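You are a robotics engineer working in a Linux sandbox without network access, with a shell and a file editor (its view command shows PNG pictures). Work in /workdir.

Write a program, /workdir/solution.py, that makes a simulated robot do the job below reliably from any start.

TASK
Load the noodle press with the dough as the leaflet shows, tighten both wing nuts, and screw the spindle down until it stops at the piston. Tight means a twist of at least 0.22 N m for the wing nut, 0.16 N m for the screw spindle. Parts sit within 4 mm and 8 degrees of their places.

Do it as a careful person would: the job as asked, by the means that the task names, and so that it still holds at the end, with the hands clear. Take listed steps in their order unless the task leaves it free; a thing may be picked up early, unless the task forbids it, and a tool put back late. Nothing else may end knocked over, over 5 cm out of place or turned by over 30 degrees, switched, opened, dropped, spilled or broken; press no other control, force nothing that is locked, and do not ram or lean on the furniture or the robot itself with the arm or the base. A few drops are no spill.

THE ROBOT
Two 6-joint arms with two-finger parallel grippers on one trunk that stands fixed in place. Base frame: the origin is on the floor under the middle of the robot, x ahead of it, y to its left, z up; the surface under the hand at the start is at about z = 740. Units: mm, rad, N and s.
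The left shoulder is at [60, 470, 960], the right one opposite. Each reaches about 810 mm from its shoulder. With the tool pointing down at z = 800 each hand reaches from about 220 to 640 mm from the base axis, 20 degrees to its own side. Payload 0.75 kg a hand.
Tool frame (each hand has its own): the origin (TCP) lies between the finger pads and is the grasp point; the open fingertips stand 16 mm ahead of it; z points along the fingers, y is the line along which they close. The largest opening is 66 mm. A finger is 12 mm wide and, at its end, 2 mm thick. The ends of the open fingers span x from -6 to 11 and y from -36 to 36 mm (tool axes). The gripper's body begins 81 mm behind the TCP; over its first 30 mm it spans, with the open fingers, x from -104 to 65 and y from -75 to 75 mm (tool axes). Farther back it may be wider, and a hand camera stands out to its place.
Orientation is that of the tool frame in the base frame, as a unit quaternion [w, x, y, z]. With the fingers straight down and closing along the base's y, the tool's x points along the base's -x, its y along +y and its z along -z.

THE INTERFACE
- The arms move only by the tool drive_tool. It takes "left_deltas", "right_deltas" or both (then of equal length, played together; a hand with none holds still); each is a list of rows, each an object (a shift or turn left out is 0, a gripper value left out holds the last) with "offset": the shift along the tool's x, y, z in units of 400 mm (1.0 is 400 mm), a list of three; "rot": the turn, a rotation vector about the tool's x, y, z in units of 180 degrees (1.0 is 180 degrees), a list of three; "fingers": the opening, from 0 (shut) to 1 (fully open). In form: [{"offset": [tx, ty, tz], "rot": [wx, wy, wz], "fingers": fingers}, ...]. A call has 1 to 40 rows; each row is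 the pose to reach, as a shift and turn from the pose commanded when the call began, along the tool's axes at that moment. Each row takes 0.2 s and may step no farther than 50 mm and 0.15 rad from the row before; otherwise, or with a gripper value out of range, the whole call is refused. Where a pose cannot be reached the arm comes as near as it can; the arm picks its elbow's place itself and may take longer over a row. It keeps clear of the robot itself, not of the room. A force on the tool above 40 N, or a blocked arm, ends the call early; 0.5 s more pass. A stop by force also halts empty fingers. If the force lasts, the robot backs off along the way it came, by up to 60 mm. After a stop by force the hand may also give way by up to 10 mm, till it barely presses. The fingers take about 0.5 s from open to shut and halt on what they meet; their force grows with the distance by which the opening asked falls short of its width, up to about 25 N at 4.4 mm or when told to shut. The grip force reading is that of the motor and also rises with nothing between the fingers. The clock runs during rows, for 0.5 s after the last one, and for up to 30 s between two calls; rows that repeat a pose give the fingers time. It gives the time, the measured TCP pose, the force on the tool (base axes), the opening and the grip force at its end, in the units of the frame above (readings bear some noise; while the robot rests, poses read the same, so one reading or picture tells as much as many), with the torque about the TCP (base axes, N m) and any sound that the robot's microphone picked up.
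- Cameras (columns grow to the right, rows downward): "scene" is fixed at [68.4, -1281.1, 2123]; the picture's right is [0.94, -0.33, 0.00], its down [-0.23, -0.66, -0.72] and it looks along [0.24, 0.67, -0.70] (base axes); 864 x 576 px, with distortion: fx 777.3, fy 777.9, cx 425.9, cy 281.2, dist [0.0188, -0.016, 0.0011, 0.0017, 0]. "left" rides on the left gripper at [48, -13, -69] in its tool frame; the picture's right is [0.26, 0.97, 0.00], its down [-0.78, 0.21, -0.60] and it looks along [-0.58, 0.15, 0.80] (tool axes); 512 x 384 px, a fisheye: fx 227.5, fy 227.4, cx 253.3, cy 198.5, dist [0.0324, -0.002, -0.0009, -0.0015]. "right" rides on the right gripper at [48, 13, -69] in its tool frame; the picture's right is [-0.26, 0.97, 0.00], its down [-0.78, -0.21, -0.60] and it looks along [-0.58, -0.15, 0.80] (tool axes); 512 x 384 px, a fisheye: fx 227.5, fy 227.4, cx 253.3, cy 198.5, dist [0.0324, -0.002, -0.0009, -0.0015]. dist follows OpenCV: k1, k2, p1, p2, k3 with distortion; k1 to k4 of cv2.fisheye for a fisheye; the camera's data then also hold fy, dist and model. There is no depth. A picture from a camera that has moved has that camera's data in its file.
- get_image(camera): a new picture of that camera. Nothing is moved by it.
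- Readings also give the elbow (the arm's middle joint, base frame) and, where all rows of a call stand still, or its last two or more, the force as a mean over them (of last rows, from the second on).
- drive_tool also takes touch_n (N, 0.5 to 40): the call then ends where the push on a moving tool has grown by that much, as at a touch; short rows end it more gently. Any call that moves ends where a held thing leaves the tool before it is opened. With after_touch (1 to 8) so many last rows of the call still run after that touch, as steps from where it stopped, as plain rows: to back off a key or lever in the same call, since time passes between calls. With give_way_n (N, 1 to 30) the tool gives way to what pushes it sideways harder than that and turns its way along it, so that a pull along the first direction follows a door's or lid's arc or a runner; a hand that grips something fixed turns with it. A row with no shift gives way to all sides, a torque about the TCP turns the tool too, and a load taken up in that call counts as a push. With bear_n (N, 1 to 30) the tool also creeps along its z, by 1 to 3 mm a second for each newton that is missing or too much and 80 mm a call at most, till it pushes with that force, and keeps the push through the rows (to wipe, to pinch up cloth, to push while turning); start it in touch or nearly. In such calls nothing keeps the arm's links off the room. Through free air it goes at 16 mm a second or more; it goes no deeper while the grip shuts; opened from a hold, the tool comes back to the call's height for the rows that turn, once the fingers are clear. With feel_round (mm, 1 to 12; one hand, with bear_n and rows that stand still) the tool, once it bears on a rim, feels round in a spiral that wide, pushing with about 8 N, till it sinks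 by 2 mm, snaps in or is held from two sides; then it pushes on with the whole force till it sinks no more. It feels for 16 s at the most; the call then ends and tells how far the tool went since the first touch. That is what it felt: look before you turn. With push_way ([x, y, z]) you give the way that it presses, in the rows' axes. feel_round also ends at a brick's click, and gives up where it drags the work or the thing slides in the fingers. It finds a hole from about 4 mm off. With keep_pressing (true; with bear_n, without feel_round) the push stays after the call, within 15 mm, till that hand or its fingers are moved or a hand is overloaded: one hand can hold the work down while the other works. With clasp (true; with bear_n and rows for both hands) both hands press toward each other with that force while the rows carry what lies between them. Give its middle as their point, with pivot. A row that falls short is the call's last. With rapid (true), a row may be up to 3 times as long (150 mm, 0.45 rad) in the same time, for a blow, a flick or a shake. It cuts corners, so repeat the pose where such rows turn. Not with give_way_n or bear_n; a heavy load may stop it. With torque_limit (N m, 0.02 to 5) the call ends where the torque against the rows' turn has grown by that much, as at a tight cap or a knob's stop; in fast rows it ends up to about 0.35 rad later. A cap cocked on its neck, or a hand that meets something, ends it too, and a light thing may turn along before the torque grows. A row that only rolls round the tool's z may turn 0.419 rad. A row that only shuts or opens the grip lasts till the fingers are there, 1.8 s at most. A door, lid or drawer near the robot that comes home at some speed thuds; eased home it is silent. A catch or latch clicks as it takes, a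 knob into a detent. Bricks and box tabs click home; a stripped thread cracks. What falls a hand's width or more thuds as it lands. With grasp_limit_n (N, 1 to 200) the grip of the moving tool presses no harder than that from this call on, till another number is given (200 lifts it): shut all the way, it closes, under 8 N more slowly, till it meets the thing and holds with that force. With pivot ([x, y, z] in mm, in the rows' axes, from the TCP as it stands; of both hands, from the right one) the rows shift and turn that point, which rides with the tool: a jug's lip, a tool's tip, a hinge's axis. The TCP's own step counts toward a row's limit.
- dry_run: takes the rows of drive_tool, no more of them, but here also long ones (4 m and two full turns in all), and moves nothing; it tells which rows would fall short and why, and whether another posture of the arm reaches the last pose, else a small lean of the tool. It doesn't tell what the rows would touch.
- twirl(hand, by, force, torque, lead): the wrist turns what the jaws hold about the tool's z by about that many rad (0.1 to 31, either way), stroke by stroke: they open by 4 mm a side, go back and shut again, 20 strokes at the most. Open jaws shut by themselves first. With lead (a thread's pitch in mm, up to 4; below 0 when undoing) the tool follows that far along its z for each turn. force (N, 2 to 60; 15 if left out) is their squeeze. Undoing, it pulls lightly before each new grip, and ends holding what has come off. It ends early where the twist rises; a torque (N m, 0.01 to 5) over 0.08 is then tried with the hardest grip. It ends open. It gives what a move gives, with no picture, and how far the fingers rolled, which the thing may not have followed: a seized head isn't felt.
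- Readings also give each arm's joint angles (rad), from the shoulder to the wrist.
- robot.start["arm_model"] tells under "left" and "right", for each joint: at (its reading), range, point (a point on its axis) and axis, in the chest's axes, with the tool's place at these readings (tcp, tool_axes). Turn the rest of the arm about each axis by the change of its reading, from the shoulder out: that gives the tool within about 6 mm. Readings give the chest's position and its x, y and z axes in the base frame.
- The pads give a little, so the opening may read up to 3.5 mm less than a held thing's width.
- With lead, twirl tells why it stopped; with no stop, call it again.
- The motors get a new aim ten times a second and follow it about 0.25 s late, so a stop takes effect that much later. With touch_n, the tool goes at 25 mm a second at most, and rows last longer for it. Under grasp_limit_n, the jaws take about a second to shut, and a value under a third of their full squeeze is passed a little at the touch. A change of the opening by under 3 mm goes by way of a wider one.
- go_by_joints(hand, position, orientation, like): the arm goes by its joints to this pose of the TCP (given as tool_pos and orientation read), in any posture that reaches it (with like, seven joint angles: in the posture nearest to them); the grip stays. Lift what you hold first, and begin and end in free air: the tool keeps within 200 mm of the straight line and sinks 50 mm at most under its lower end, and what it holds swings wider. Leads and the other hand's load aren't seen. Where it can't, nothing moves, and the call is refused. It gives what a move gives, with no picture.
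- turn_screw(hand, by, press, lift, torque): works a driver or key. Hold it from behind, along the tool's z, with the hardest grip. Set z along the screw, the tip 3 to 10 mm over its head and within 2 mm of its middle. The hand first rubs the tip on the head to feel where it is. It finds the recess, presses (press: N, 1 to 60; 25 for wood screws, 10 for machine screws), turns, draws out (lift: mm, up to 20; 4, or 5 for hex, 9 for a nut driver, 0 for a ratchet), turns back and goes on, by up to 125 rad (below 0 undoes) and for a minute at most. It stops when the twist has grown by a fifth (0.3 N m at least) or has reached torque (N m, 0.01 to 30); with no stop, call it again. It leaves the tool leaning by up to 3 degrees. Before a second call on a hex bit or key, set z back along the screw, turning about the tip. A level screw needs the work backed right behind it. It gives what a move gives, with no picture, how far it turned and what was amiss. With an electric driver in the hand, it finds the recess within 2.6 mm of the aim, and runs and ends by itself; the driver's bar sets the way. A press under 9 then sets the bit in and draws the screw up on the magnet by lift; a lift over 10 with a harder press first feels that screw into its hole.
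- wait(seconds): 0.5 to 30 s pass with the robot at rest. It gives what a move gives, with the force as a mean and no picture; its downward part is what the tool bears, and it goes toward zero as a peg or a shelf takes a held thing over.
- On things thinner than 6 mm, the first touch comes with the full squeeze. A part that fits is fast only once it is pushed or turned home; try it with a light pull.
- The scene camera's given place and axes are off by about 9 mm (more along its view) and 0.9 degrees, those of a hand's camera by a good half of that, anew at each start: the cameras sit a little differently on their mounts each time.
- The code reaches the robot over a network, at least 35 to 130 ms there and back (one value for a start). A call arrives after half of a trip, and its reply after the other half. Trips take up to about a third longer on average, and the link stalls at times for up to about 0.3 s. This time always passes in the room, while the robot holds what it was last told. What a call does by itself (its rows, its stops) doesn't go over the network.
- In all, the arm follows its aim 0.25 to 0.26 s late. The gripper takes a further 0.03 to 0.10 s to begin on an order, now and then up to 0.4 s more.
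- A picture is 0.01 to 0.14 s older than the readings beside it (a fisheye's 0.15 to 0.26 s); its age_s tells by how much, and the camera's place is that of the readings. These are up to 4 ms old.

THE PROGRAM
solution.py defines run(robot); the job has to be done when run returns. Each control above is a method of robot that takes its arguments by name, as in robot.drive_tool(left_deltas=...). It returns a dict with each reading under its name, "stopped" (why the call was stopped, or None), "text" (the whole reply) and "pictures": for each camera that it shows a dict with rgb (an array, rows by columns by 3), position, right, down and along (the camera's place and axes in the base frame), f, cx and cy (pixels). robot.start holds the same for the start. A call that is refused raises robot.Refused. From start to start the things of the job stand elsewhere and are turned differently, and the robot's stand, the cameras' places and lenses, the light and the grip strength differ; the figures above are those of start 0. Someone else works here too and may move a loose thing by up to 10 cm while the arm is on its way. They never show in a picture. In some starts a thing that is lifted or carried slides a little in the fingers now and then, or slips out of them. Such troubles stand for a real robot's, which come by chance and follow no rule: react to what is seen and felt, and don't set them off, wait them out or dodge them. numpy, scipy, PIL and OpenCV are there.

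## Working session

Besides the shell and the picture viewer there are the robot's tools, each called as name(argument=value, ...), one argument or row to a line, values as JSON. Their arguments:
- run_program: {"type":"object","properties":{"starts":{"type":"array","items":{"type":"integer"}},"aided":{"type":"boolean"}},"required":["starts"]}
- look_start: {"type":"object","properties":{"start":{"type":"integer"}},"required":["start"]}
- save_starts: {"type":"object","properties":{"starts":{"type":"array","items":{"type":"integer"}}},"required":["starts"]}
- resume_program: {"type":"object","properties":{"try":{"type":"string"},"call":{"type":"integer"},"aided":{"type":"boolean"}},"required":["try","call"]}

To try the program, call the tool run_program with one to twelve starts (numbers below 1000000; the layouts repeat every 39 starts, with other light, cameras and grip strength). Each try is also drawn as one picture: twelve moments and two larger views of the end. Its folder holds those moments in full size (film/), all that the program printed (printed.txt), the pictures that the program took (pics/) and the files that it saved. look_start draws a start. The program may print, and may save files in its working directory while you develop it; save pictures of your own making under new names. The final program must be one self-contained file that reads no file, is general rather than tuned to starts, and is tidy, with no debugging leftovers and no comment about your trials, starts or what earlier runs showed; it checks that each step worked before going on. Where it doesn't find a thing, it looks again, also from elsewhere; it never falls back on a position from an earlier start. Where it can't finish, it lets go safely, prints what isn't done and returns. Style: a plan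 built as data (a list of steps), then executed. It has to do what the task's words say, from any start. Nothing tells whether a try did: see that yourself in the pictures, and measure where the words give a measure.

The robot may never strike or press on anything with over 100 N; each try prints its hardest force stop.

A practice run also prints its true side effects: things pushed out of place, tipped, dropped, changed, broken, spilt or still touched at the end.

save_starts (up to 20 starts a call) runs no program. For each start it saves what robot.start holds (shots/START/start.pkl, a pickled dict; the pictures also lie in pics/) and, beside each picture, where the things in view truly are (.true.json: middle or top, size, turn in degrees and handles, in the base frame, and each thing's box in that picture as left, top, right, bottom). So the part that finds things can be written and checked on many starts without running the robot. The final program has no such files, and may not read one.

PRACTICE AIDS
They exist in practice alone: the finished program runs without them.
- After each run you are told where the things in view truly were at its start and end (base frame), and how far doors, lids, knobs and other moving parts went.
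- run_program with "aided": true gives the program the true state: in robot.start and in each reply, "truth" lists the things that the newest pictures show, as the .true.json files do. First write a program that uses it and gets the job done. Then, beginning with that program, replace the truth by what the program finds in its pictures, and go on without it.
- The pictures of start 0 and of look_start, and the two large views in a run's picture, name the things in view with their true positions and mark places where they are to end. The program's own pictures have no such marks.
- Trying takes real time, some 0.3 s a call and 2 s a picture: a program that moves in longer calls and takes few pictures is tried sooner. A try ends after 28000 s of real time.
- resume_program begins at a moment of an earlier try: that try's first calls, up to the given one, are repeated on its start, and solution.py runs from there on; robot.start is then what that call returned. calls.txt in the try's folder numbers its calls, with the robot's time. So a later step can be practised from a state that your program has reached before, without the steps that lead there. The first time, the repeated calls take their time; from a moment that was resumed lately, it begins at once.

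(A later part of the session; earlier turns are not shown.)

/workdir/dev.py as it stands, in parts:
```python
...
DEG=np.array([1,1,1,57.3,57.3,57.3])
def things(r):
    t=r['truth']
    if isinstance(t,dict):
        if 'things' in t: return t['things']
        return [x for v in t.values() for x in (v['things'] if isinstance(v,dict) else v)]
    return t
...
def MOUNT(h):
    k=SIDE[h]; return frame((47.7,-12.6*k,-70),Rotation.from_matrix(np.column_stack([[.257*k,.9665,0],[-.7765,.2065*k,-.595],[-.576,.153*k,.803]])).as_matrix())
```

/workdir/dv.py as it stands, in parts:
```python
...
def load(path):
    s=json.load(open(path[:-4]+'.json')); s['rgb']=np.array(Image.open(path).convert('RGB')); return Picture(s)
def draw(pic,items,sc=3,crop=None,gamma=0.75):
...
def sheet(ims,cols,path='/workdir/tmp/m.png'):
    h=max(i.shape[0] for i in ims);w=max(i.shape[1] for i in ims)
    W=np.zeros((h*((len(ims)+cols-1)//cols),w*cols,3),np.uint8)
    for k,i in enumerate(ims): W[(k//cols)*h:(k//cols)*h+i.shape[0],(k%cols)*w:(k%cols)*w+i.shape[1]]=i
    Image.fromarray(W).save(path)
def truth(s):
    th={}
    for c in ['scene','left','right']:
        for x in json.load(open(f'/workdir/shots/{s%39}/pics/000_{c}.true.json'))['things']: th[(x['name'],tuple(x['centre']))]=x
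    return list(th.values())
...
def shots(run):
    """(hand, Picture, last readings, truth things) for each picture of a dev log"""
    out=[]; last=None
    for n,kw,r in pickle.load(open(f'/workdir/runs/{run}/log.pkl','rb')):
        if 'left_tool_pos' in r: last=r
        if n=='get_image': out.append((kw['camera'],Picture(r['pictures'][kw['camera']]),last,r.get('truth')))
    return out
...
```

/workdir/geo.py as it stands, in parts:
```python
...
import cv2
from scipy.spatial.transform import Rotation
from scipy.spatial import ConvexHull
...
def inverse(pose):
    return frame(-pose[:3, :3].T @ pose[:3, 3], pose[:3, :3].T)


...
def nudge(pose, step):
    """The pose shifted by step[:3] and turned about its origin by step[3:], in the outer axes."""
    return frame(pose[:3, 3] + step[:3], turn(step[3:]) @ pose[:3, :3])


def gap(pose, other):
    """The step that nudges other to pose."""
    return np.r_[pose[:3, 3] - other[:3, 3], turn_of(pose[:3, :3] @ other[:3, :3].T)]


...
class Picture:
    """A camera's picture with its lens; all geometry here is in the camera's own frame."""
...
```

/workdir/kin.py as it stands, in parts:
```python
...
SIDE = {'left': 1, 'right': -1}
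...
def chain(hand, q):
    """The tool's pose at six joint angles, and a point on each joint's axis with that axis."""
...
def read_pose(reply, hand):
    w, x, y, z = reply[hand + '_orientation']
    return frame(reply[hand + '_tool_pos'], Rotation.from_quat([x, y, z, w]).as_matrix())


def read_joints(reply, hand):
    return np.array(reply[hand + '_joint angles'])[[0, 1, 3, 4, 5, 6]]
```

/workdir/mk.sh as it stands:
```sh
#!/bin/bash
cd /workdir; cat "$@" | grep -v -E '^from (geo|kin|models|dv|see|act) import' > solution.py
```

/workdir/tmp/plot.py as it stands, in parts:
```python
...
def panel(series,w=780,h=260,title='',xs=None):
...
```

View /workdir/tmp/m.png

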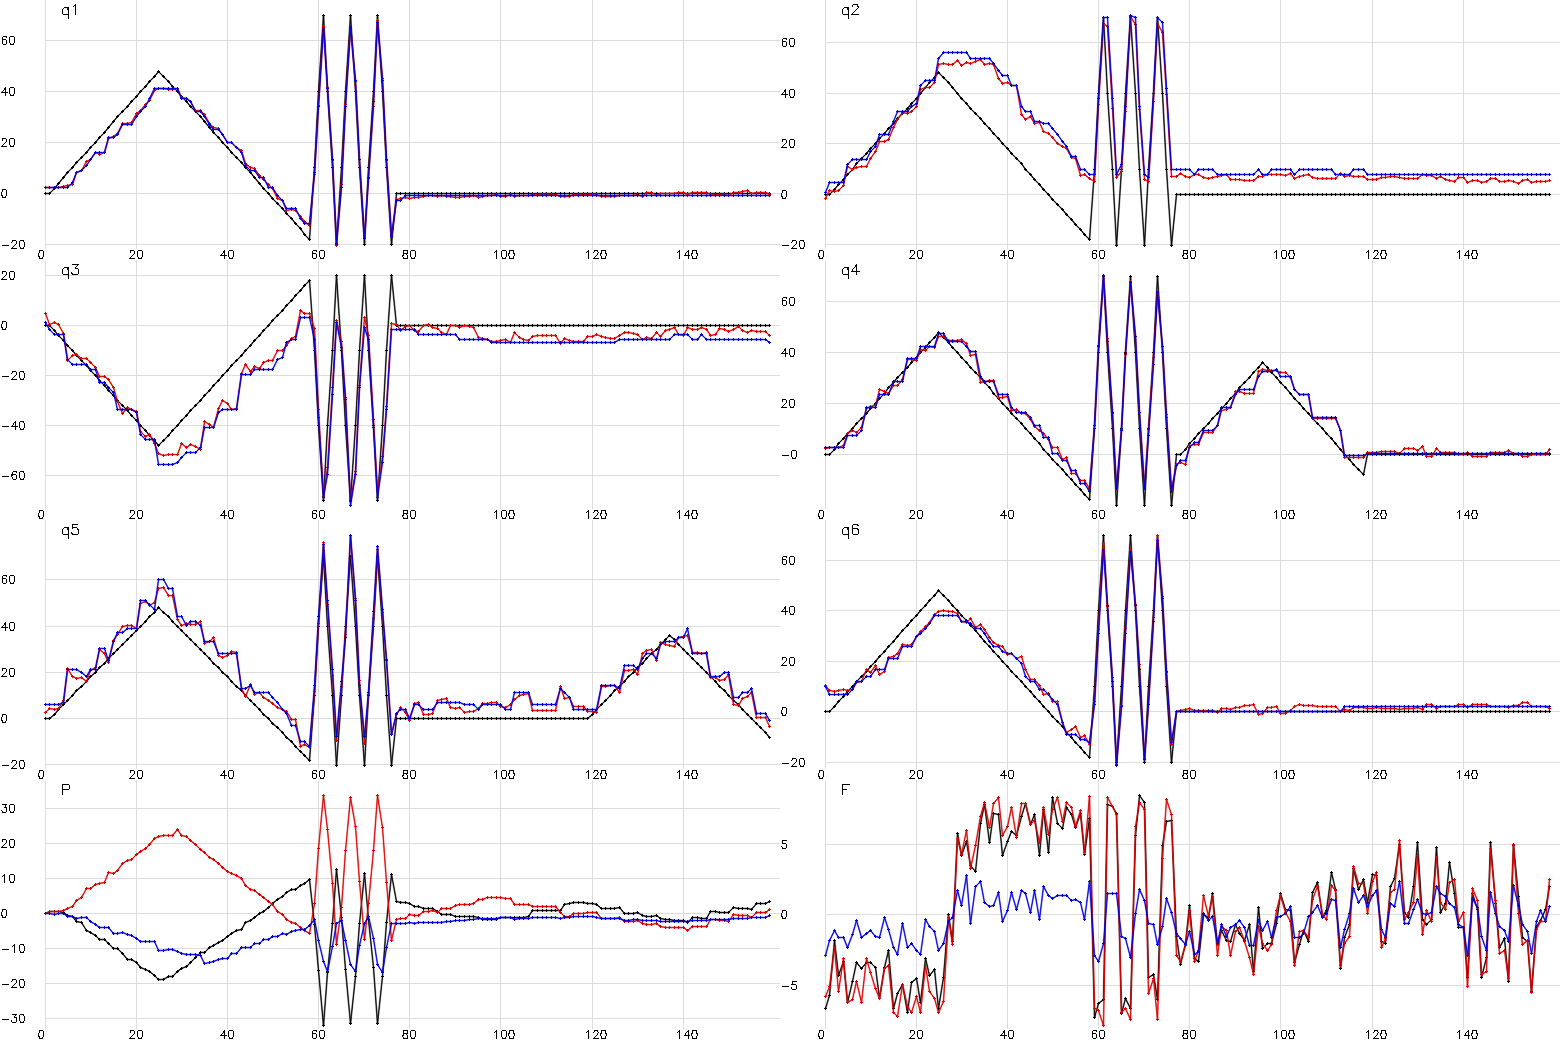

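```bash
cd /workdir && cat tmp/b.py tmp/feas.py; cat > tmp/a.py <<'E'
import sys; sys.path.insert(0,'/workdir'); sys.path.insert(0,'/workdir/tmp')
from dv import *
from plot import panel
ims=[]
for run,h in (('008_start0','right'),('006_start8','left'),('006_start35','right')):
    L=[r for n,kw,r in pickle.load(open(f'runs/{run}/log.pkl','rb')) if n=='drive_tool']
    G=np.array([gap(read_pose(r,h),chain(h,read_joints(r,h))[0]) for r in L])
    ims+=[panel(list(G[:,:3].T),title=run+' pos'),panel(list(G[:,3:].T*1000),title='rot')]
print(L[5]['text']); print({k:v for k,v in L[5].items() if k not in('text','truth')})
for c,p,r,t in shots('006_start35')[:8]:
    if c!='scene': print(c,gap(inverse(read_pose(r,c))@p.told,MOUNT(c))*DEG, gap(inverse(chain(c,read_joints(r,c))[0])@p.told,MOUNT(c))*DEG)
sheet(ims,2)
E
python3 tmp/a.py
```

```text
import sys,functools; sys.path.insert(0,'/workdir')
from dv import *; from models import *
from scipy.optimize import least_squares
V=pickle.load(open('tmp/views.pkl','rb'))
for mode in ['joints','joints+mount','joints+mount+sag']:
  print(mode)
  for s in (0,8,16,35):
    for h in SIDE:
        D=[(T,r,M,nudge(S,np.r_[.75,0,0,0,0,0])) for k,(T,r,M,S) in V.items() if k[:2]==(s,h)]
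        def f(x,raw=False):
            o=[]
            for T,r,M,S in D:
                q=read_joints(r,h); rd=read_pose(r,h); F,pts,ax=chain(h,q); dq=x[:6]/57.3
                if 'sag' in mode:
                    com=carry(F,[-10,0,-110]); tau=np.cross(com-pts,-Z); tau=np.sum(tau*ax,1)
                    dq=dq+tau*np.array([0,x[12]/500,x[13]/300,x[14]/100,x[15]/100,0])/57.3
                P=chain(h,q+dq)[0]@inverse(F)@rd@nudge(M,x[6:12]/DEG*('mount' in mode))
                g=gap(P@T@frame((0,0,130)),S@frame((0,0,130)))*DEG; o.append(g)
            if raw: return np.array(o)
            return np.r_[(np.array(o)*[2,2,2,4,4,4]).ravel(),x[:6]/5,x[6:9]/1,x[9:12]/.5,x[12:]/2]
        r=least_squares(f,np.zeros(16)); print(s,h[0],r.x[:6],r.x[6:12] if 'mount' in mode else '',r.x[12:] if 'sag' in mode else '','rms',np.sqrt((f(r.x,1)**2).mean(0)))
import sys; sys.path.insert(0,'/workdir')
from dv import *; from models import *
def gripper(h,w):
    k=SIDE[h]
    return fingers(w)+[box(7,(-25,-75,-105),(25,75,-72)),box(7,(25,-13*k-13,-98),(66,-13*k+13,-76)),box(7,(-37,-30,-160),(35,30,-85)),box(7,(-113,-25,-145),(-35,25,-97)),box(7,(-27,w/2+7,-72),(25,w/2+27,-52)),box(7,(-27,-w/2-27,-72),(25,-w/2-7,-52))]
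def dist(s,P):
    if isinstance(s,Hull): return (P@s.faces[:,:3].T+s.faces[:,3]).max(1)
    h=(P-s.a)@s.axis; r=np.linalg.norm(P-s.a-h[:,None]*s.axis,axis=1); return np.maximum(r-s.radius,np.maximum(-h,h-s.length))
zs=np.arange(95,209,4.); posts=np.array([(0,k*58,z) for k in(-1,1) for z in zs]); rad=np.where(posts[:,2]<183,7,4)
for name,h,w,ztip in [('disc','left',57,98),('barrel','left',58,142),('dough','left',48,160),('piston','right',22,170)]:
  G=gripper(h,w); print(name)
  for ring in [(420,20),(420,-30),(470,20),(470,-80),(470,120),(520,20),(520,-30),(520,-80),(520,120),(570,20),(570,70)]:
    out=[]
    for syaw in (0,-20*SIDE[h],-40*SIDE[h]):
      best=None
      for lean in range(0,75,5):
        for head in range(-120,121,5):
          for flip in (0,180):
            if lean==0 and flip: continue
            T=pointing((0,0,0),math.radians(head+flip),math.radians(lean),math.radians(head))
            c=[T[:3,:3]@[x,0,15.3] for x in (-1,9)]; c=min(c,key=lambda v:v[2])
            T[:3,3]=np.r_[ring,740+ztip]-c
            if stretch(h,T)>597 or stretch(h,nudge(T,np.r_[0,0,50,0,0,0]))>603: continue
            q=joints_for(h,T)
            if abs(q[5])>2.95: continue
            P=carry(inverse(T)@upright(*ring,740,math.radians(syaw)),posts)
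            cl=min((dist(s,P)-rad).min() for s in G)
            if cl>3 and (best is None or (lean==best[0] and cl>best[3])): best=(lean,head,flip,round(cl))
        if best: break
      out.append(best)
    print(ring,out)
time: 11.9
left_tool_pos: [329.8, 399.2, 1018.1]
left_orientation: [-0.004, 0.001, 1.0, -0.006]
left_force: [2.5, 0.2, 0.1]
left_mean force: [2.46, -0.86, 0.06]
left_wrist_torque: [-0.08, -0.05, 0.01]
left_grip_width: 65.6
left_finger_force: 0.0
left_joint angles: [0.248, -0.25, 0.0, 1.981, 0.014, 1.415, 0.243]
left_elbow: [45.4, 474.6, 1262.4]
right_tool_pos: [329.1, -397.8, 1020.2]
right_orientation: [-0.003, 0.001, 1.0, 0.004]
right_force: [3.3, 0.9, 2.0]
right_mean force: [3.25, 1.33, 1.08]
right_wrist_torque: [0.0, 0.08, -0.08]
right_grip_width: 66.3
right_finger_force: 0.0
right_joint angles: [0.255, -0.251, 0.0, 1.974, 0.01, 1.424, 0.253]
right_elbow: [46.3, -474.0, 1264.4]
left joints allow a turn about the tool's z of: [3.142, -2.793]
chest position: [-0.0, 0.0, 960.0]
chest axes: [[1.0, 0.0, 0.0], [0.0, 1.0, 0.0], [0.0, 0.0, 1.0]]
{'stopped': None, 'time': 11.9, 'left_tool_pos': [329.8, 399.2, 1018.1], 'left_orientation': [-0.004, 0.001, 1.0, -0.006], 'left_force': [2.5, 0.2, 0.1], 'left_mean force': [2.46, -0.86, 0.06], 'left_wrist_torque': [-0.08, -0.05, 0.01], 'left_grip_width': 65.6, 'left_finger_force': 0.0, 'left_joint angles': [0.248, -0.25, 0.0, 1.981, 0.014, 1.415, 0.243], 'left_elbow': [45.4, 474.6, 1262.4], 'right_tool_pos': [329.1, -397.8, 1020.2], 'right_orientation': [-0.003, 0.001, 1.0, 0.004], 'right_force': [3.3, 0.9, 2.0], 'right_mean force': [3.25, 1.33, 1.08], 'right_wrist_torque': [0.0, 0.08, -0.08], 'right_grip_width': 66.3, 'right_finger_force': 0.0, 'right_joint angles': [0.255, -0.251, 0.0, 1.974, 0.01, 1.424, 0.253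], 'right_elbow': [46.3, -474.0, 1264.4], "left joints allow a turn about the tool's z of": [3.142, -2.793], 'chest position': [-0.0, 0.0, 960.0], 'chest axes': [[1.0, 0.0, 0.0], [0.0, 1.0, 0.0], [0.0, 0.0, 1.0]], 'pictures': {}, 'cmd': {'left': array([[  -1.,   -0.,   -0.,  330.],
       [   0.,    1.,    0.,  400.],
       [  -0.,   -0.,   -1., 1020.],
       [   0.,    0.,    0.,    1.]]), 'right': array([[  -1.,   -0.,    0.,  330.],
       [  -0.,    1.,    0., -400.],
       [  -0.,    0.,   -1., 1020.],
       [   0.,    0.,    0.,    1.]])}}
left [-0.05 -0.21 -0.29 -0.06  0.04  0.18] [-0.01 -0.15 -0.46 -0.04 -0.19  0.06]
right [ 0.46 -0.94  0.78 -0.09 -0.02 -0.1 ] [ 0.87 -0.76  0.64 -0.07 -0.12  0.04]
left [-0.28 -0.38 -0.04 -0.07 -0.12  0.13] [-0.1  -0.05  0.11 -0.13 -0.08  0.04]
left [-0.38 -0.34 -0.07 -0.03 -0.07  0.13] [-0.18 -0.21 -0.45 -0.06 -0.11  0.03]
left [-0.04 -0.74  0.13 -0.09 -0.15  0.12] [-0.11 -0.34 -0.3  -0.11 -0.13  0.02]
left [-0.06 -0.64  0.13 -0.08 -0.11  0.08] [ 0.08 -0.29 -0.3  -0.09 -0.09  0.04]
left [ 0.09  1.39  0.12  0.04 -0.03  0.14] [ 0.03  0.71 -0.32  0.01 -0.18  0.03]
```

View /workdir/tmp/m.png

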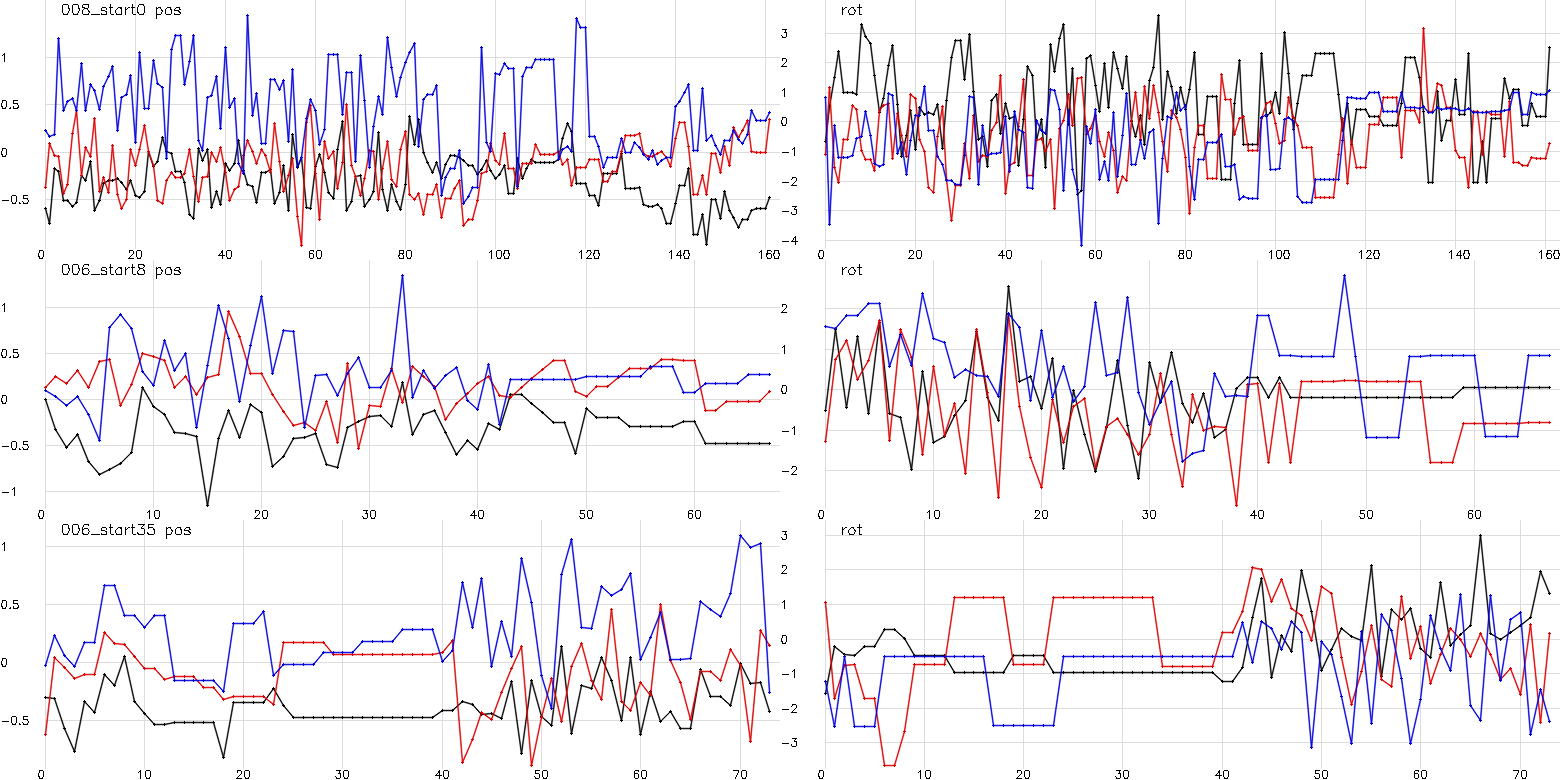

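```bash
cd /workdir && cat > tmp/a.py <<'E'
import sys; sys.path.insert(0,'/workdir'); sys.path.insert(0,'/workdir/tmp')
from dv import *
S=shots('006_start8')
for k,(c,p,r,t) in enumerate(S): print(k,c,r[c+'_tool_pos'],r[c+'_grip_width']) if c!='scene' else None
ims=[cv2.putText(cv2.resize(p.rgb,(384,288),interpolation=cv2.INTER_AREA),str(k),(5,20),0,.7,(255,255,0),2) for k,(c,p,r,t) in enumerate(S) if c!='scene' and (18<=k<32 or k>=len(S)-14)]
sheet(ims,5)
for t in truth(8): print(t)
E
python3 tmp/a.py
```

```text
0 left [330.9, 398.9, 1019.2] 66.1
1 right [330.8, -396.6, 1021.0] 66.2
3 left [330.8, 399.2, 1019.1] 46.3
4 left [330.7, 399.4, 1018.9] 23.2
5 left [330.5, 399.6, 1018.7] 0.1
6 left [330.3, 399.9, 1018.7] 66.1
7 left [373.1, 190.1, 1021.8] 66.1
8 left [445.3, 152.5, 1014.1] 66.1
9 left [424.3, 100.5, 1045.4] 66.1
10 left [415.3, 85.3, 1036.4] 66.1
11 left [373.0, 156.6, 1041.3] 66.1
12 left [350.4, 159.2, 1043.7] 66.1
13 left [344.2, 183.9, 1020.5] 66.1
14 left [427.3, 204.5, 1015.8] 66.1
15 left [429.7, 126.1, 1065.0] 66.1
16 left [339.6, 119.4, 1049.8] 66.1
17 left [386.5, 59.7, 1060.8] 66.1
18 left [460.7, 73.1, 1023.3] 66.1
19 left [494.5, 235.3, 882.5] 66.1
20 left [496.6, 234.0, 860.2] 66.1
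21 left [494.6, 233.6, 860.0] 66.1
22 left [434.5, 487.6, 857.7] 66.1
23 left [437.9, 488.5, 840.3] 66.1
24 left [436.8, 487.6, 840.9] 66.1
25 left [520.8, 285.2, 863.7] 66.1
26 left [522.7, 286.4, 842.7] 66.1
27 left [521.0, 286.5, 841.9] 66.1
28 right [328.1, -397.5, 1020.9] 45.9
29 right [328.4, -398.6, 1020.9] 23.1
30 right [328.2, -397.5, 1020.9] 0.0
31 right [328.6, -398.3, 1020.9] 66.0
32 right [413.4, -101.6, 1014.2] 66.0
33 right [365.7, -65.0, 1019.3] 66.0
34 right [373.0, 20.4, 1009.6] 66.0
35 right [329.0, -54.4, 1004.4] 66.0
36 right [398.4, -62.7, 1032.7] 66.0
37 right [357.1, 2.3, 1020.2] 66.0
38 right [311.6, -31.0, 1018.2] 66.0
39 right [424.6, -43.5, 1022.0] 66.0
40 right [386.7, -33.4, 1007.4] 66.0
41 right [331.8, -16.0, 1032.3] 66.0
42 right [341.6, 17.5, 1006.8] 66.0
43 right [332.1, 37.2, 1035.6] 66.0
44 right [526.9, -277.0, 839.0] 66.0
45 right [526.7, -274.7, 817.2] 66.0
46 right [525.9, -274.4, 817.6] 66.0
47 right [367.9, -190.3, 812.9] 66.0
48 right [370.5, -185.4, 792.5] 66.0
49 right [369.4, -186.3, 792.4] 66.0
{'name': 'noodle disc', 'centre': [523.0, 286.0, 782.0], 'size': [53.0, 53.0, 4.0], 'yaw': 63.0, 'tilt': 0, 'foot_top_z': [780.0, 784.0], 'box': [498, 108, 516, 140]}
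{'name': 'press barrel', 'centre': [438.0, 491.0, 775.0], 'size': [54.0, 54.0, 70.0], 'yaw': 98.0, 'tilt': 0, 'foot_top_z': [740.0, 810.0]}
{'name': 'rice dough roll', 'centre': [304.0, 146.0, 762.0], 'size': [44.0, 44.0, 45.0], 'yaw': -131.0, 'tilt': 0, 'foot_top_z': [740.0, 785.0], 'box': [426, -29, 484, 34]}
{'name': 'piston', 'centre': [277.0, 12.0, 762.0], 'size': [48.0, 48.0, 45.0], 'yaw': -149.0, 'tilt': 0, 'foot_top_z': [740.0, 785.0], 'box': [355, -41, 417, 10]}
{'name': 'bridge bar', 'centre': [370.0, -188.0, 750.0], 'size': [142.0, 26.0, 20.0], 'yaw': -177.0, 'tilt': 0, 'foot_top_z': [740.0, 760.0], 'box': [233, 21, 283, 112]}
{'name': 'wing nut', 'centre': [475.0, -69.0, 752.0], 'size': [38.0, 18.0, 24.0], 'yaw': 38.0, 'tilt': 0, 'foot_top_z': [740.0, 764.0], 'box': [345, 107, 364, 126]}
{'name': 'wing nut', 'centre': [527.0, -277.0, 752.0], 'size': [38.0, 18.0, 24.0], 'yaw': 167.0, 'tilt': 0, 'foot_top_z': [740.0, 764.0], 'box': [233, 161, 245, 181]}
{'name': 'screw spindle', 'centre': [496.0, 233.0, 786.0], 'size': [100.0, 19.0, 91.0], 'yaw': -27.0, 'tilt': 0, 'foot_top_z': [740.0, 831.0], 'box': [489, 107, 517, 155]}
{'name': 'press stand', 'centre': [444.0, 70.0, 844.0], 'size': [198.0, 175.0, 208.0], 'yaw': -90.0, 'tilt': 0, 'foot_top_z': [740.0, 948.0], 'box': [353, -6, 517, 154]}
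{'name': 'parts block', 'centre': [510.0, 260.0, 760.0], 'size': [120.0, 70.0, 40.0], 'yaw': -117.0, 'tilt': 0, 'foot_top_z': [740.0, 780.0], 'box': [466, 83, 516, 144]}
{'name': 'leaflet', 'centre': [699.0, -178.0, 873.0], 'size': [420.0, 193.0, 265.0], 'yaw': -86.0, 'tilt': 0, 'foot_top_z': [740.0, 1005.0], 'box': [203, 176, 432, 354]}
{'name': 'steel saucer', 'centre': [320.0, 390.0, 745.0], 'size': [104.0, 101.0, 10.0], 'yaw': 90.0, 'tilt': 0, 'foot_top_z': [740.0, 750.0]}
```

View /workdir/tmp/m.png

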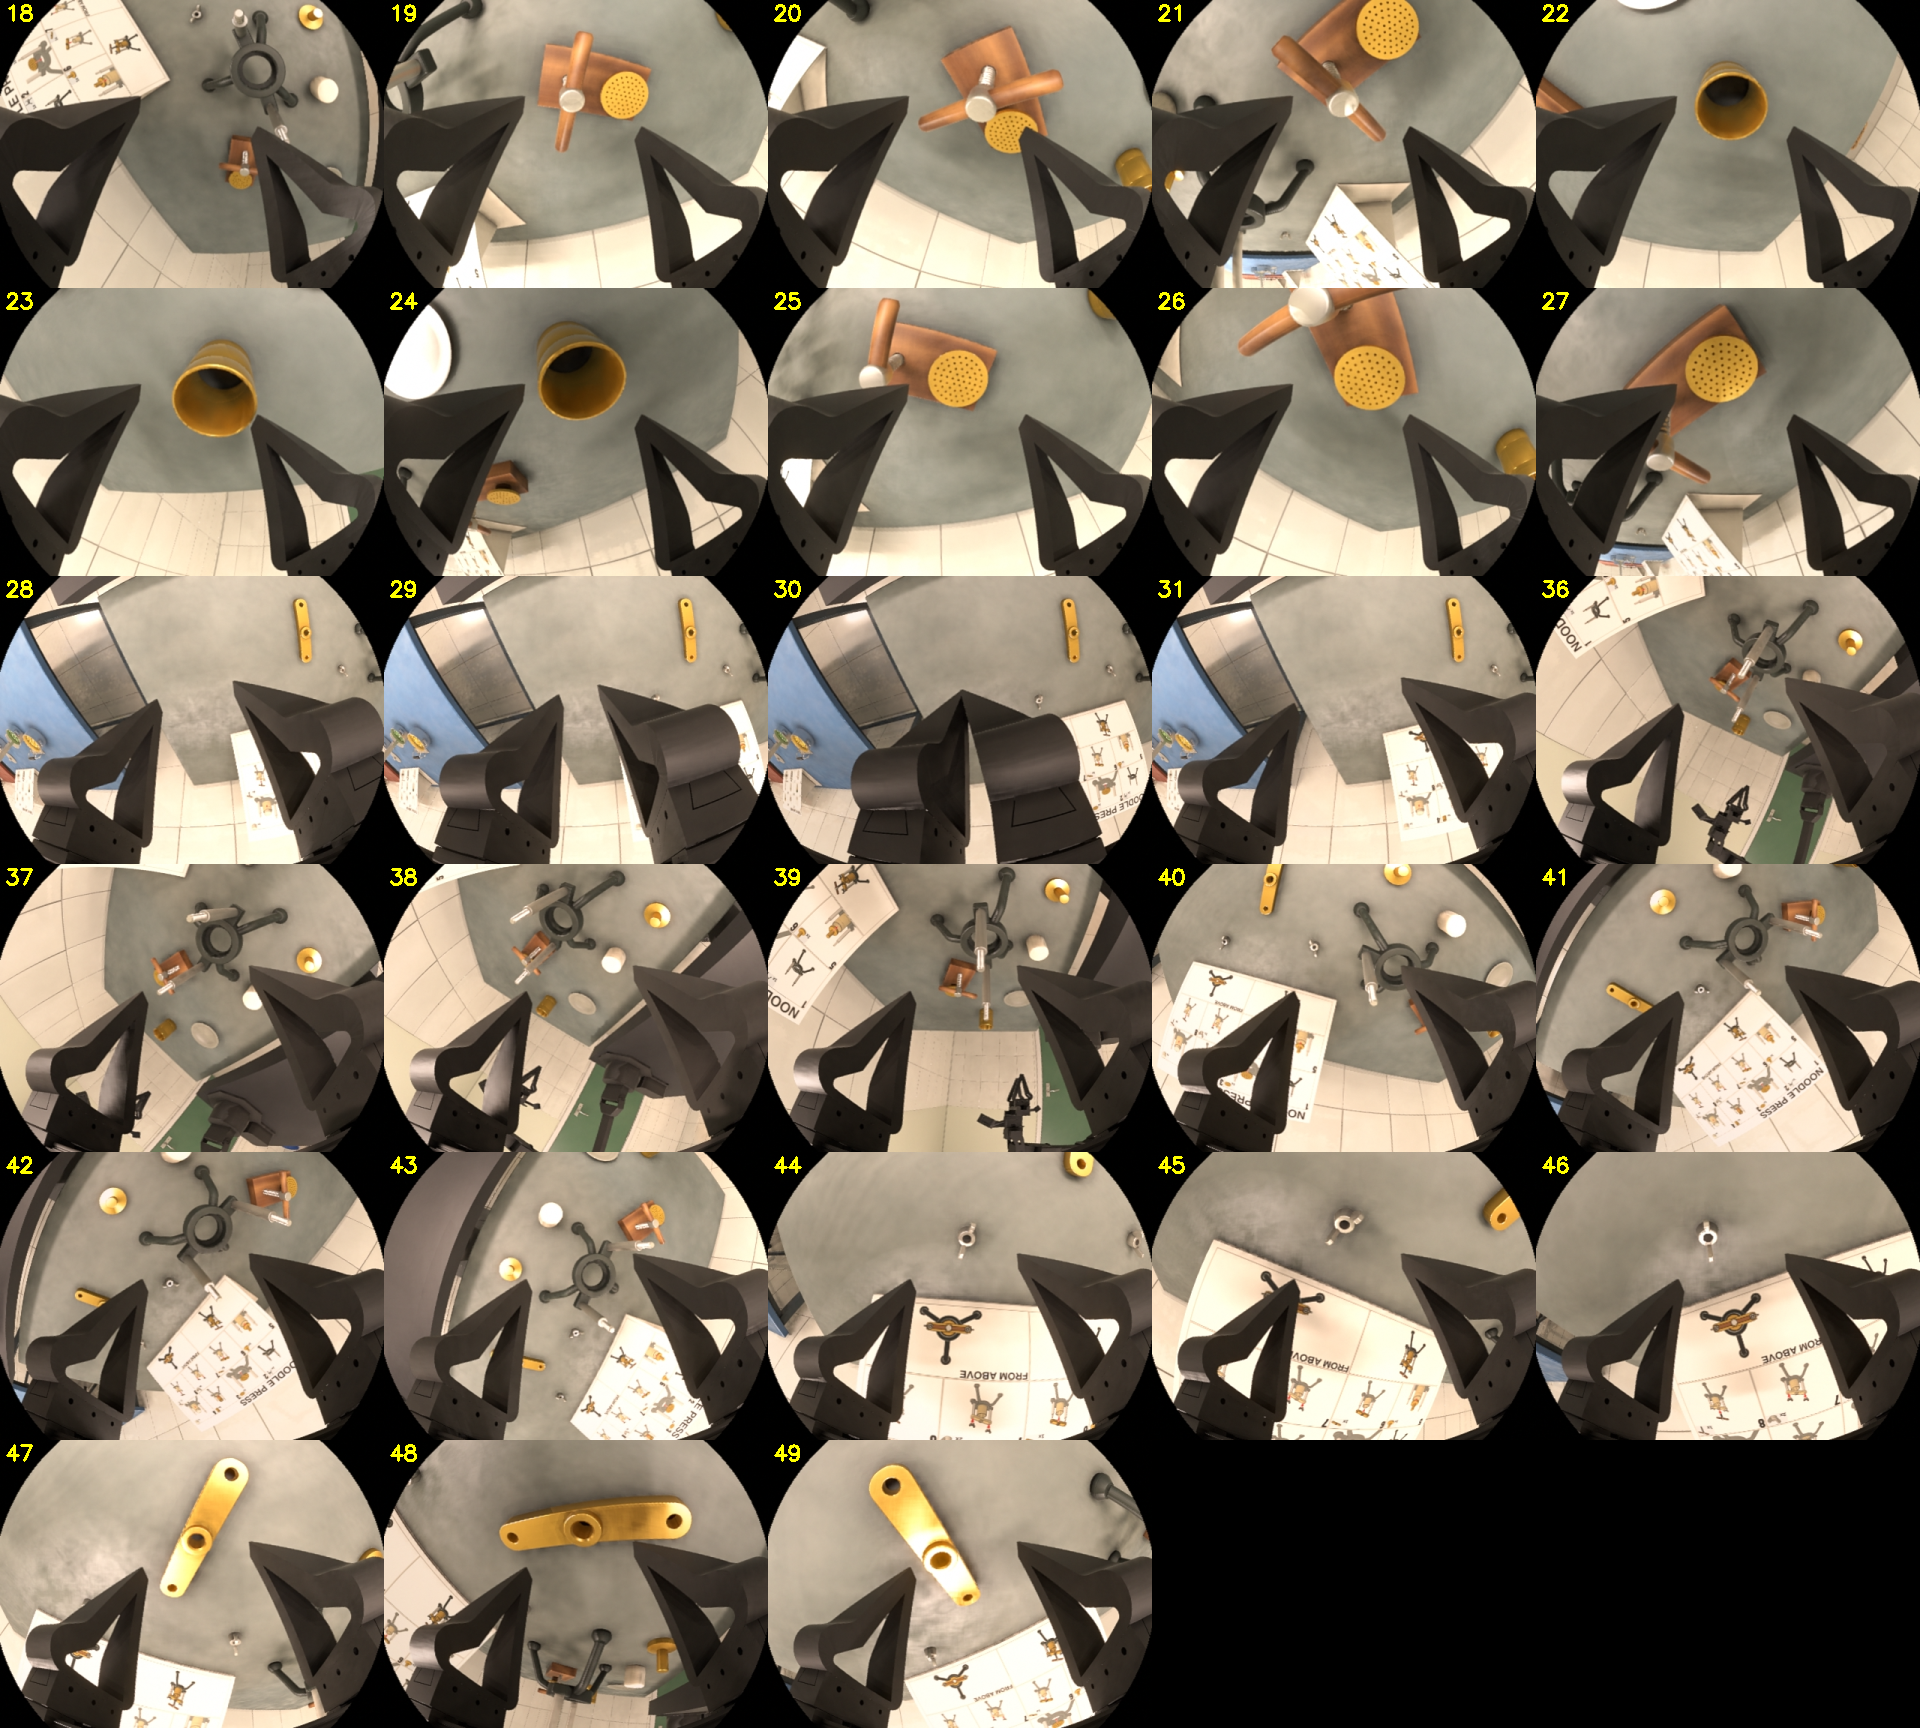

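```bash
cd /workdir && cat > est.py <<'E'
from geo import *
from kin import *


# ---------------------------------------------------------------- what is where

OFFSET_DOUBT = np.radians([1.5, 0.8, 0.8, 4.0, 1.5, 4.0])
MOUNT_DOUBT = np.array([0.6, 0.6, 1.0, 0.004, 0.004, 0.004])
VIEW_DOUBT = np.array([0.45, 0.45, 0.45, 0.003, 0.003, 0.003])


class View:
    """A hand camera's picture with the arm's readings at that moment."""

    def __init__(self, hand, picture, joints, reading, width):
        self.hand, self.picture, self.joints, self.reading, self.width = hand, picture, joints, reading, width


class Estimate:
    """Least squares over all sightings for each arm's joint offsets and camera mount, and for the poses of things."""

    def __init__(self, mounts):
        self.anchors, self.sightings = [], []
        self.state, self.prior, self.covariance = np.zeros(0), np.zeros(0), np.zeros((0, 0))
        self.offset_slot = {hand: self.add(None, OFFSET_DOUBT) for hand in SIDE}
        self.mount_slot = {hand: self.add(mounts[hand], MOUNT_DOUBT) for hand in SIDE}

    def add(self, anchor, doubt):
        """Take in six more unknowns and give their slot."""
        self.anchors.append(anchor)
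        self.state, self.prior = np.r_[self.state, np.zeros(6)], np.r_[self.prior, 1 / np.square(doubt)]
        self.covariance = block_diag(self.covariance, np.diag(np.square(doubt)))
        return len(self.anchors) - 1

    def pose(self, slot):
        return nudge(self.anchors[slot], self.state.reshape(-1, 6)[slot])

    def offsets(self, hand):
        return self.state.reshape(-1, 6)[self.offset_slot[hand]]

    def mount(self, hand):
        return self.pose(self.mount_slot[hand])

    def tool(self, hand, joints, reading):
        """The true pose of a tool at these readings."""
        return chain(hand, joints + self.offsets(hand))[0] @ inverse(chain(hand, joints)[0]) @ reading

    def camera(self, view):
        return self.tool(view.hand, view.joints, view.reading) @ self.mount(view.hand)

    def linear(self, view, slot):
        """A thing's pose as a view should show it, its slopes to the unknowns, which those are, and the view's own noise."""
        tool = self.tool(view.hand, view.joints, view.reading)
        camera, pose = tool @ self.mount(view.hand), self.pose(slot)
        _, points, axes = chain(view.hand, view.joints + self.offsets(view.hand))

        def shifts(ways):
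            return np.hstack([ways, np.zeros((3, 3))])

        def spins(ways, about):
            return np.hstack([np.cross(ways, pose[:3, 3] - about), ways])

        own = tool[:3, :3].T
        back = block_diag(camera[:3, :3].T, camera[:3, :3].T)
        slope = back @ np.vstack([-spins(axes, points), -shifts(own), -spins(own, camera[:3, 3]), np.eye(6)]).T
        noise = back @ np.vstack([shifts(own), spins(own, tool[:3, 3])]).T * VIEW_DOUBT
        slots = np.array([self.offset_slot[view.hand], self.mount_slot[view.hand], slot])
        return inverse(camera) @ pose, slope, (6 * slots[:, None] + np.arange(6)).ravel(), noise @ noise.T

    def expect(self, view, slot):
        """A thing's pose as a view should show it, and the spread of that (as for fit)."""
        pose, slope, index, noise = self.linear(view, slot)
        return pose, np.linalg.cholesky(slope @ self.covariance[np.ix_(index, index)] @ slope.T + noise)

    def note(self, view, slot, seen, information):
        self.sightings.append((View(view.hand, None, view.joints, view.reading, view.width), slot, seen, information))
        self.solve()

    def solve(self):
        for _ in range(2):
            normal, pull = np.diag(self.prior), -self.prior * self.state
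            for view, slot, seen, information in self.sightings:
                pose, slope, index, noise = self.linear(view, slot)
                miss = gap(seen, pose)
                weight = information @ np.linalg.inv(np.eye(6) + noise @ information)
                if view is not self.sightings[-1][0]:
                    weight = weight / max(1.0, math.sqrt(abs(miss @ weight @ miss) / 12))
                normal[np.ix_(index, index)] += slope.T @ weight @ slope
                pull[index] += slope.T @ weight @ miss
            self.covariance = np.linalg.inv(normal)
            self.state = self.state + self.covariance @ pull
E
sed -i 's/^from scipy.spatial.transform import Rotation/from scipy.linalg import block_diag\nfrom scipy.spatial.transform import Rotation/' geo.py
sed -i "s/geo|kin|models|dv|see|act/geo|kin|models|dv|see|act|est|parts|arm|plan|job|find/" mk.sh
cat > tmp/a.py <<'E'
import sys; sys.path.insert(0,'/workdir'); sys.path.insert(0,'/workdir/tmp')
from dv import *
for s in range(0,39,3):
    r=pickle.load(open(f'shots/{s}/start.pkl','rb'))
    print(s,r['chest position'],[gap(inverse(read_pose(r,h))@Picture(r['pictures'][h]).told,MOUNT(h))*DEG for h in SIDE],sorted(set(t['foot_top_z'][0] for t in truth(s))))
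V=pickle.load(open('tmp/views.pkl','rb')); print(list(V)[:30])
S=shots('006_start8')
ims=[]
for k,crop in ((20,(180,20,420,220)),(24,(170,20,410,220)),(45,(200,40,320,140)),(46,(170,70,290,170)),(48,(150,40,420,200)),(49,(110,20,350,240))):
    p=S[k][1]; ims.append(draw(p,[],600//(crop[2]-crop[0])+0.5,crop,1))
sheet(ims,3)
E
python3 tmp/a.py
```

```text
0 [-0.2, -0.1, 960.0] [array([-0.43, -0.55, -0.55,  0.09,  0.06, -0.07]), array([-0.1 , -0.4 ,  0.28,  0.15, -0.02, -0.05])] [740.0, 780.0]
3 [-0.0, 0.1, 960.0] [array([-0.62, -0.22, -0.37,  0.01,  0.01,  0.08]), array([-0.26, -0.62,  0.42,  0.  , -0.  ,  0.04])] [740.0, 780.0]
6 [-0.0, 0.0, 960.2] [array([ 0.2 ,  0.54, -0.73,  0.03,  0.01, -0.05]), array([-0.05,  0.87,  0.35,  0.  , -0.  , -0.05])] [740.0, 780.0]
9 [0.1, 0.0, 960.1] [array([-0.79,  0.08, -0.26,  0.  , -0.02,  0.06]), array([-0.4 ,  0.12,  0.12,  0.02, -0.06, -0.04])] [740.0, 780.0]
12 [-0.1, 0.0, 960.2] [array([ 0.16,  0.63, -0.24, -0.12, -0.01,  0.02]), array([ 0.16,  0.82,  0.12, -0.11,  0.01, -0.  ])] [740.0, 780.0]
15 [0.0, 0.0, 960.0] [array([ 2.15, -0.92,  1.31,  0.03, -0.23, -0.09]), array([ 0.58, -0.32,  0.67, -0.06, -0.19, -0.1 ])] [740.0, 780.0]
18 [0.0, -0.2, 960.0] [array([ 1.29, -0.11, -0.1 ,  0.02, -0.07, -0.03]), array([ 0.69,  0.91,  0.48,  0.15, -0.11, -0.02])] [740.0, 780.0]
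21 [0.1, -0.1, 960.0] [array([ 0.87, -0.27, -0.59,  0.03, -0.07, -0.  ]), array([ 0.68, -0.07,  0.15,  0.03,  0.05, -0.  ])] [740.0, 780.0]
24 [0.2, 0.0, 960.0] [array([-0.3 , -0.71, -0.24, -0.06, -0.06,  0.1 ]), array([-0.14, -0.71,  0.32, -0.07, -0.08,  0.05])] [740.0, 780.0]
27 [0.1, -0.1, 960.2] [array([ 0.58, -0.53, -0.23,  0.02, -0.07, -0.06]), array([ 0.7 , -0.26,  0.25, -0.15, -0.11, -0.1 ])] [740.0, 780.0]
30 [0.0, 0.0, 960.0] [array([-0.11, -0.68, -0.11,  0.04, -0.12,  0.09]), array([-0.18, -0.41,  0.52,  0.  , -0.03,  0.02])] [740.0, 780.0]
33 [0.0, -0.0, 960.0] [array([-0.26, -0.47, -0.52,  0.12, -0.15,  0.06]), array([-0.24, -0.64,  0.27,  0.09, -0.14,  0.02])] [740.0, 780.0]
36 [-0.1, -0.1, 960.1] [array([ 0.74,  0.64, -0.23,  0.01, -0.07,  0.11]), array([-3.68, -0.09,  6.18, -0.02, -0.11,  0.06])] [740.0, 780.0]
[(0, 'left', 7), (0, 'left', 8), (0, 'left', 9), (0, 'left', 10), (0, 'left', 11), (0, 'left', 12), (0, 'left', 13), (0, 'left', 14), (0, 'left', 15), (0, 'left', 16), (0, 'left', 17), (0, 'left', 18), (0, 'right', 35), (0, 'right', 36), (0, 'right', 37), (0, 'right', 38), (0, 'right', 39), (0, 'right', 40), (0, 'right', 42), (0, 'right', 43), (0, 'right', 44), (0, 'right', 45), (0, 'right', 46), (8, 'left', 7), (8, 'left', 8), (8, 'left', 9), (8, 'left', 10), (8, 'left', 11), (8, 'left', 12), (8, 'left', 13)]
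```

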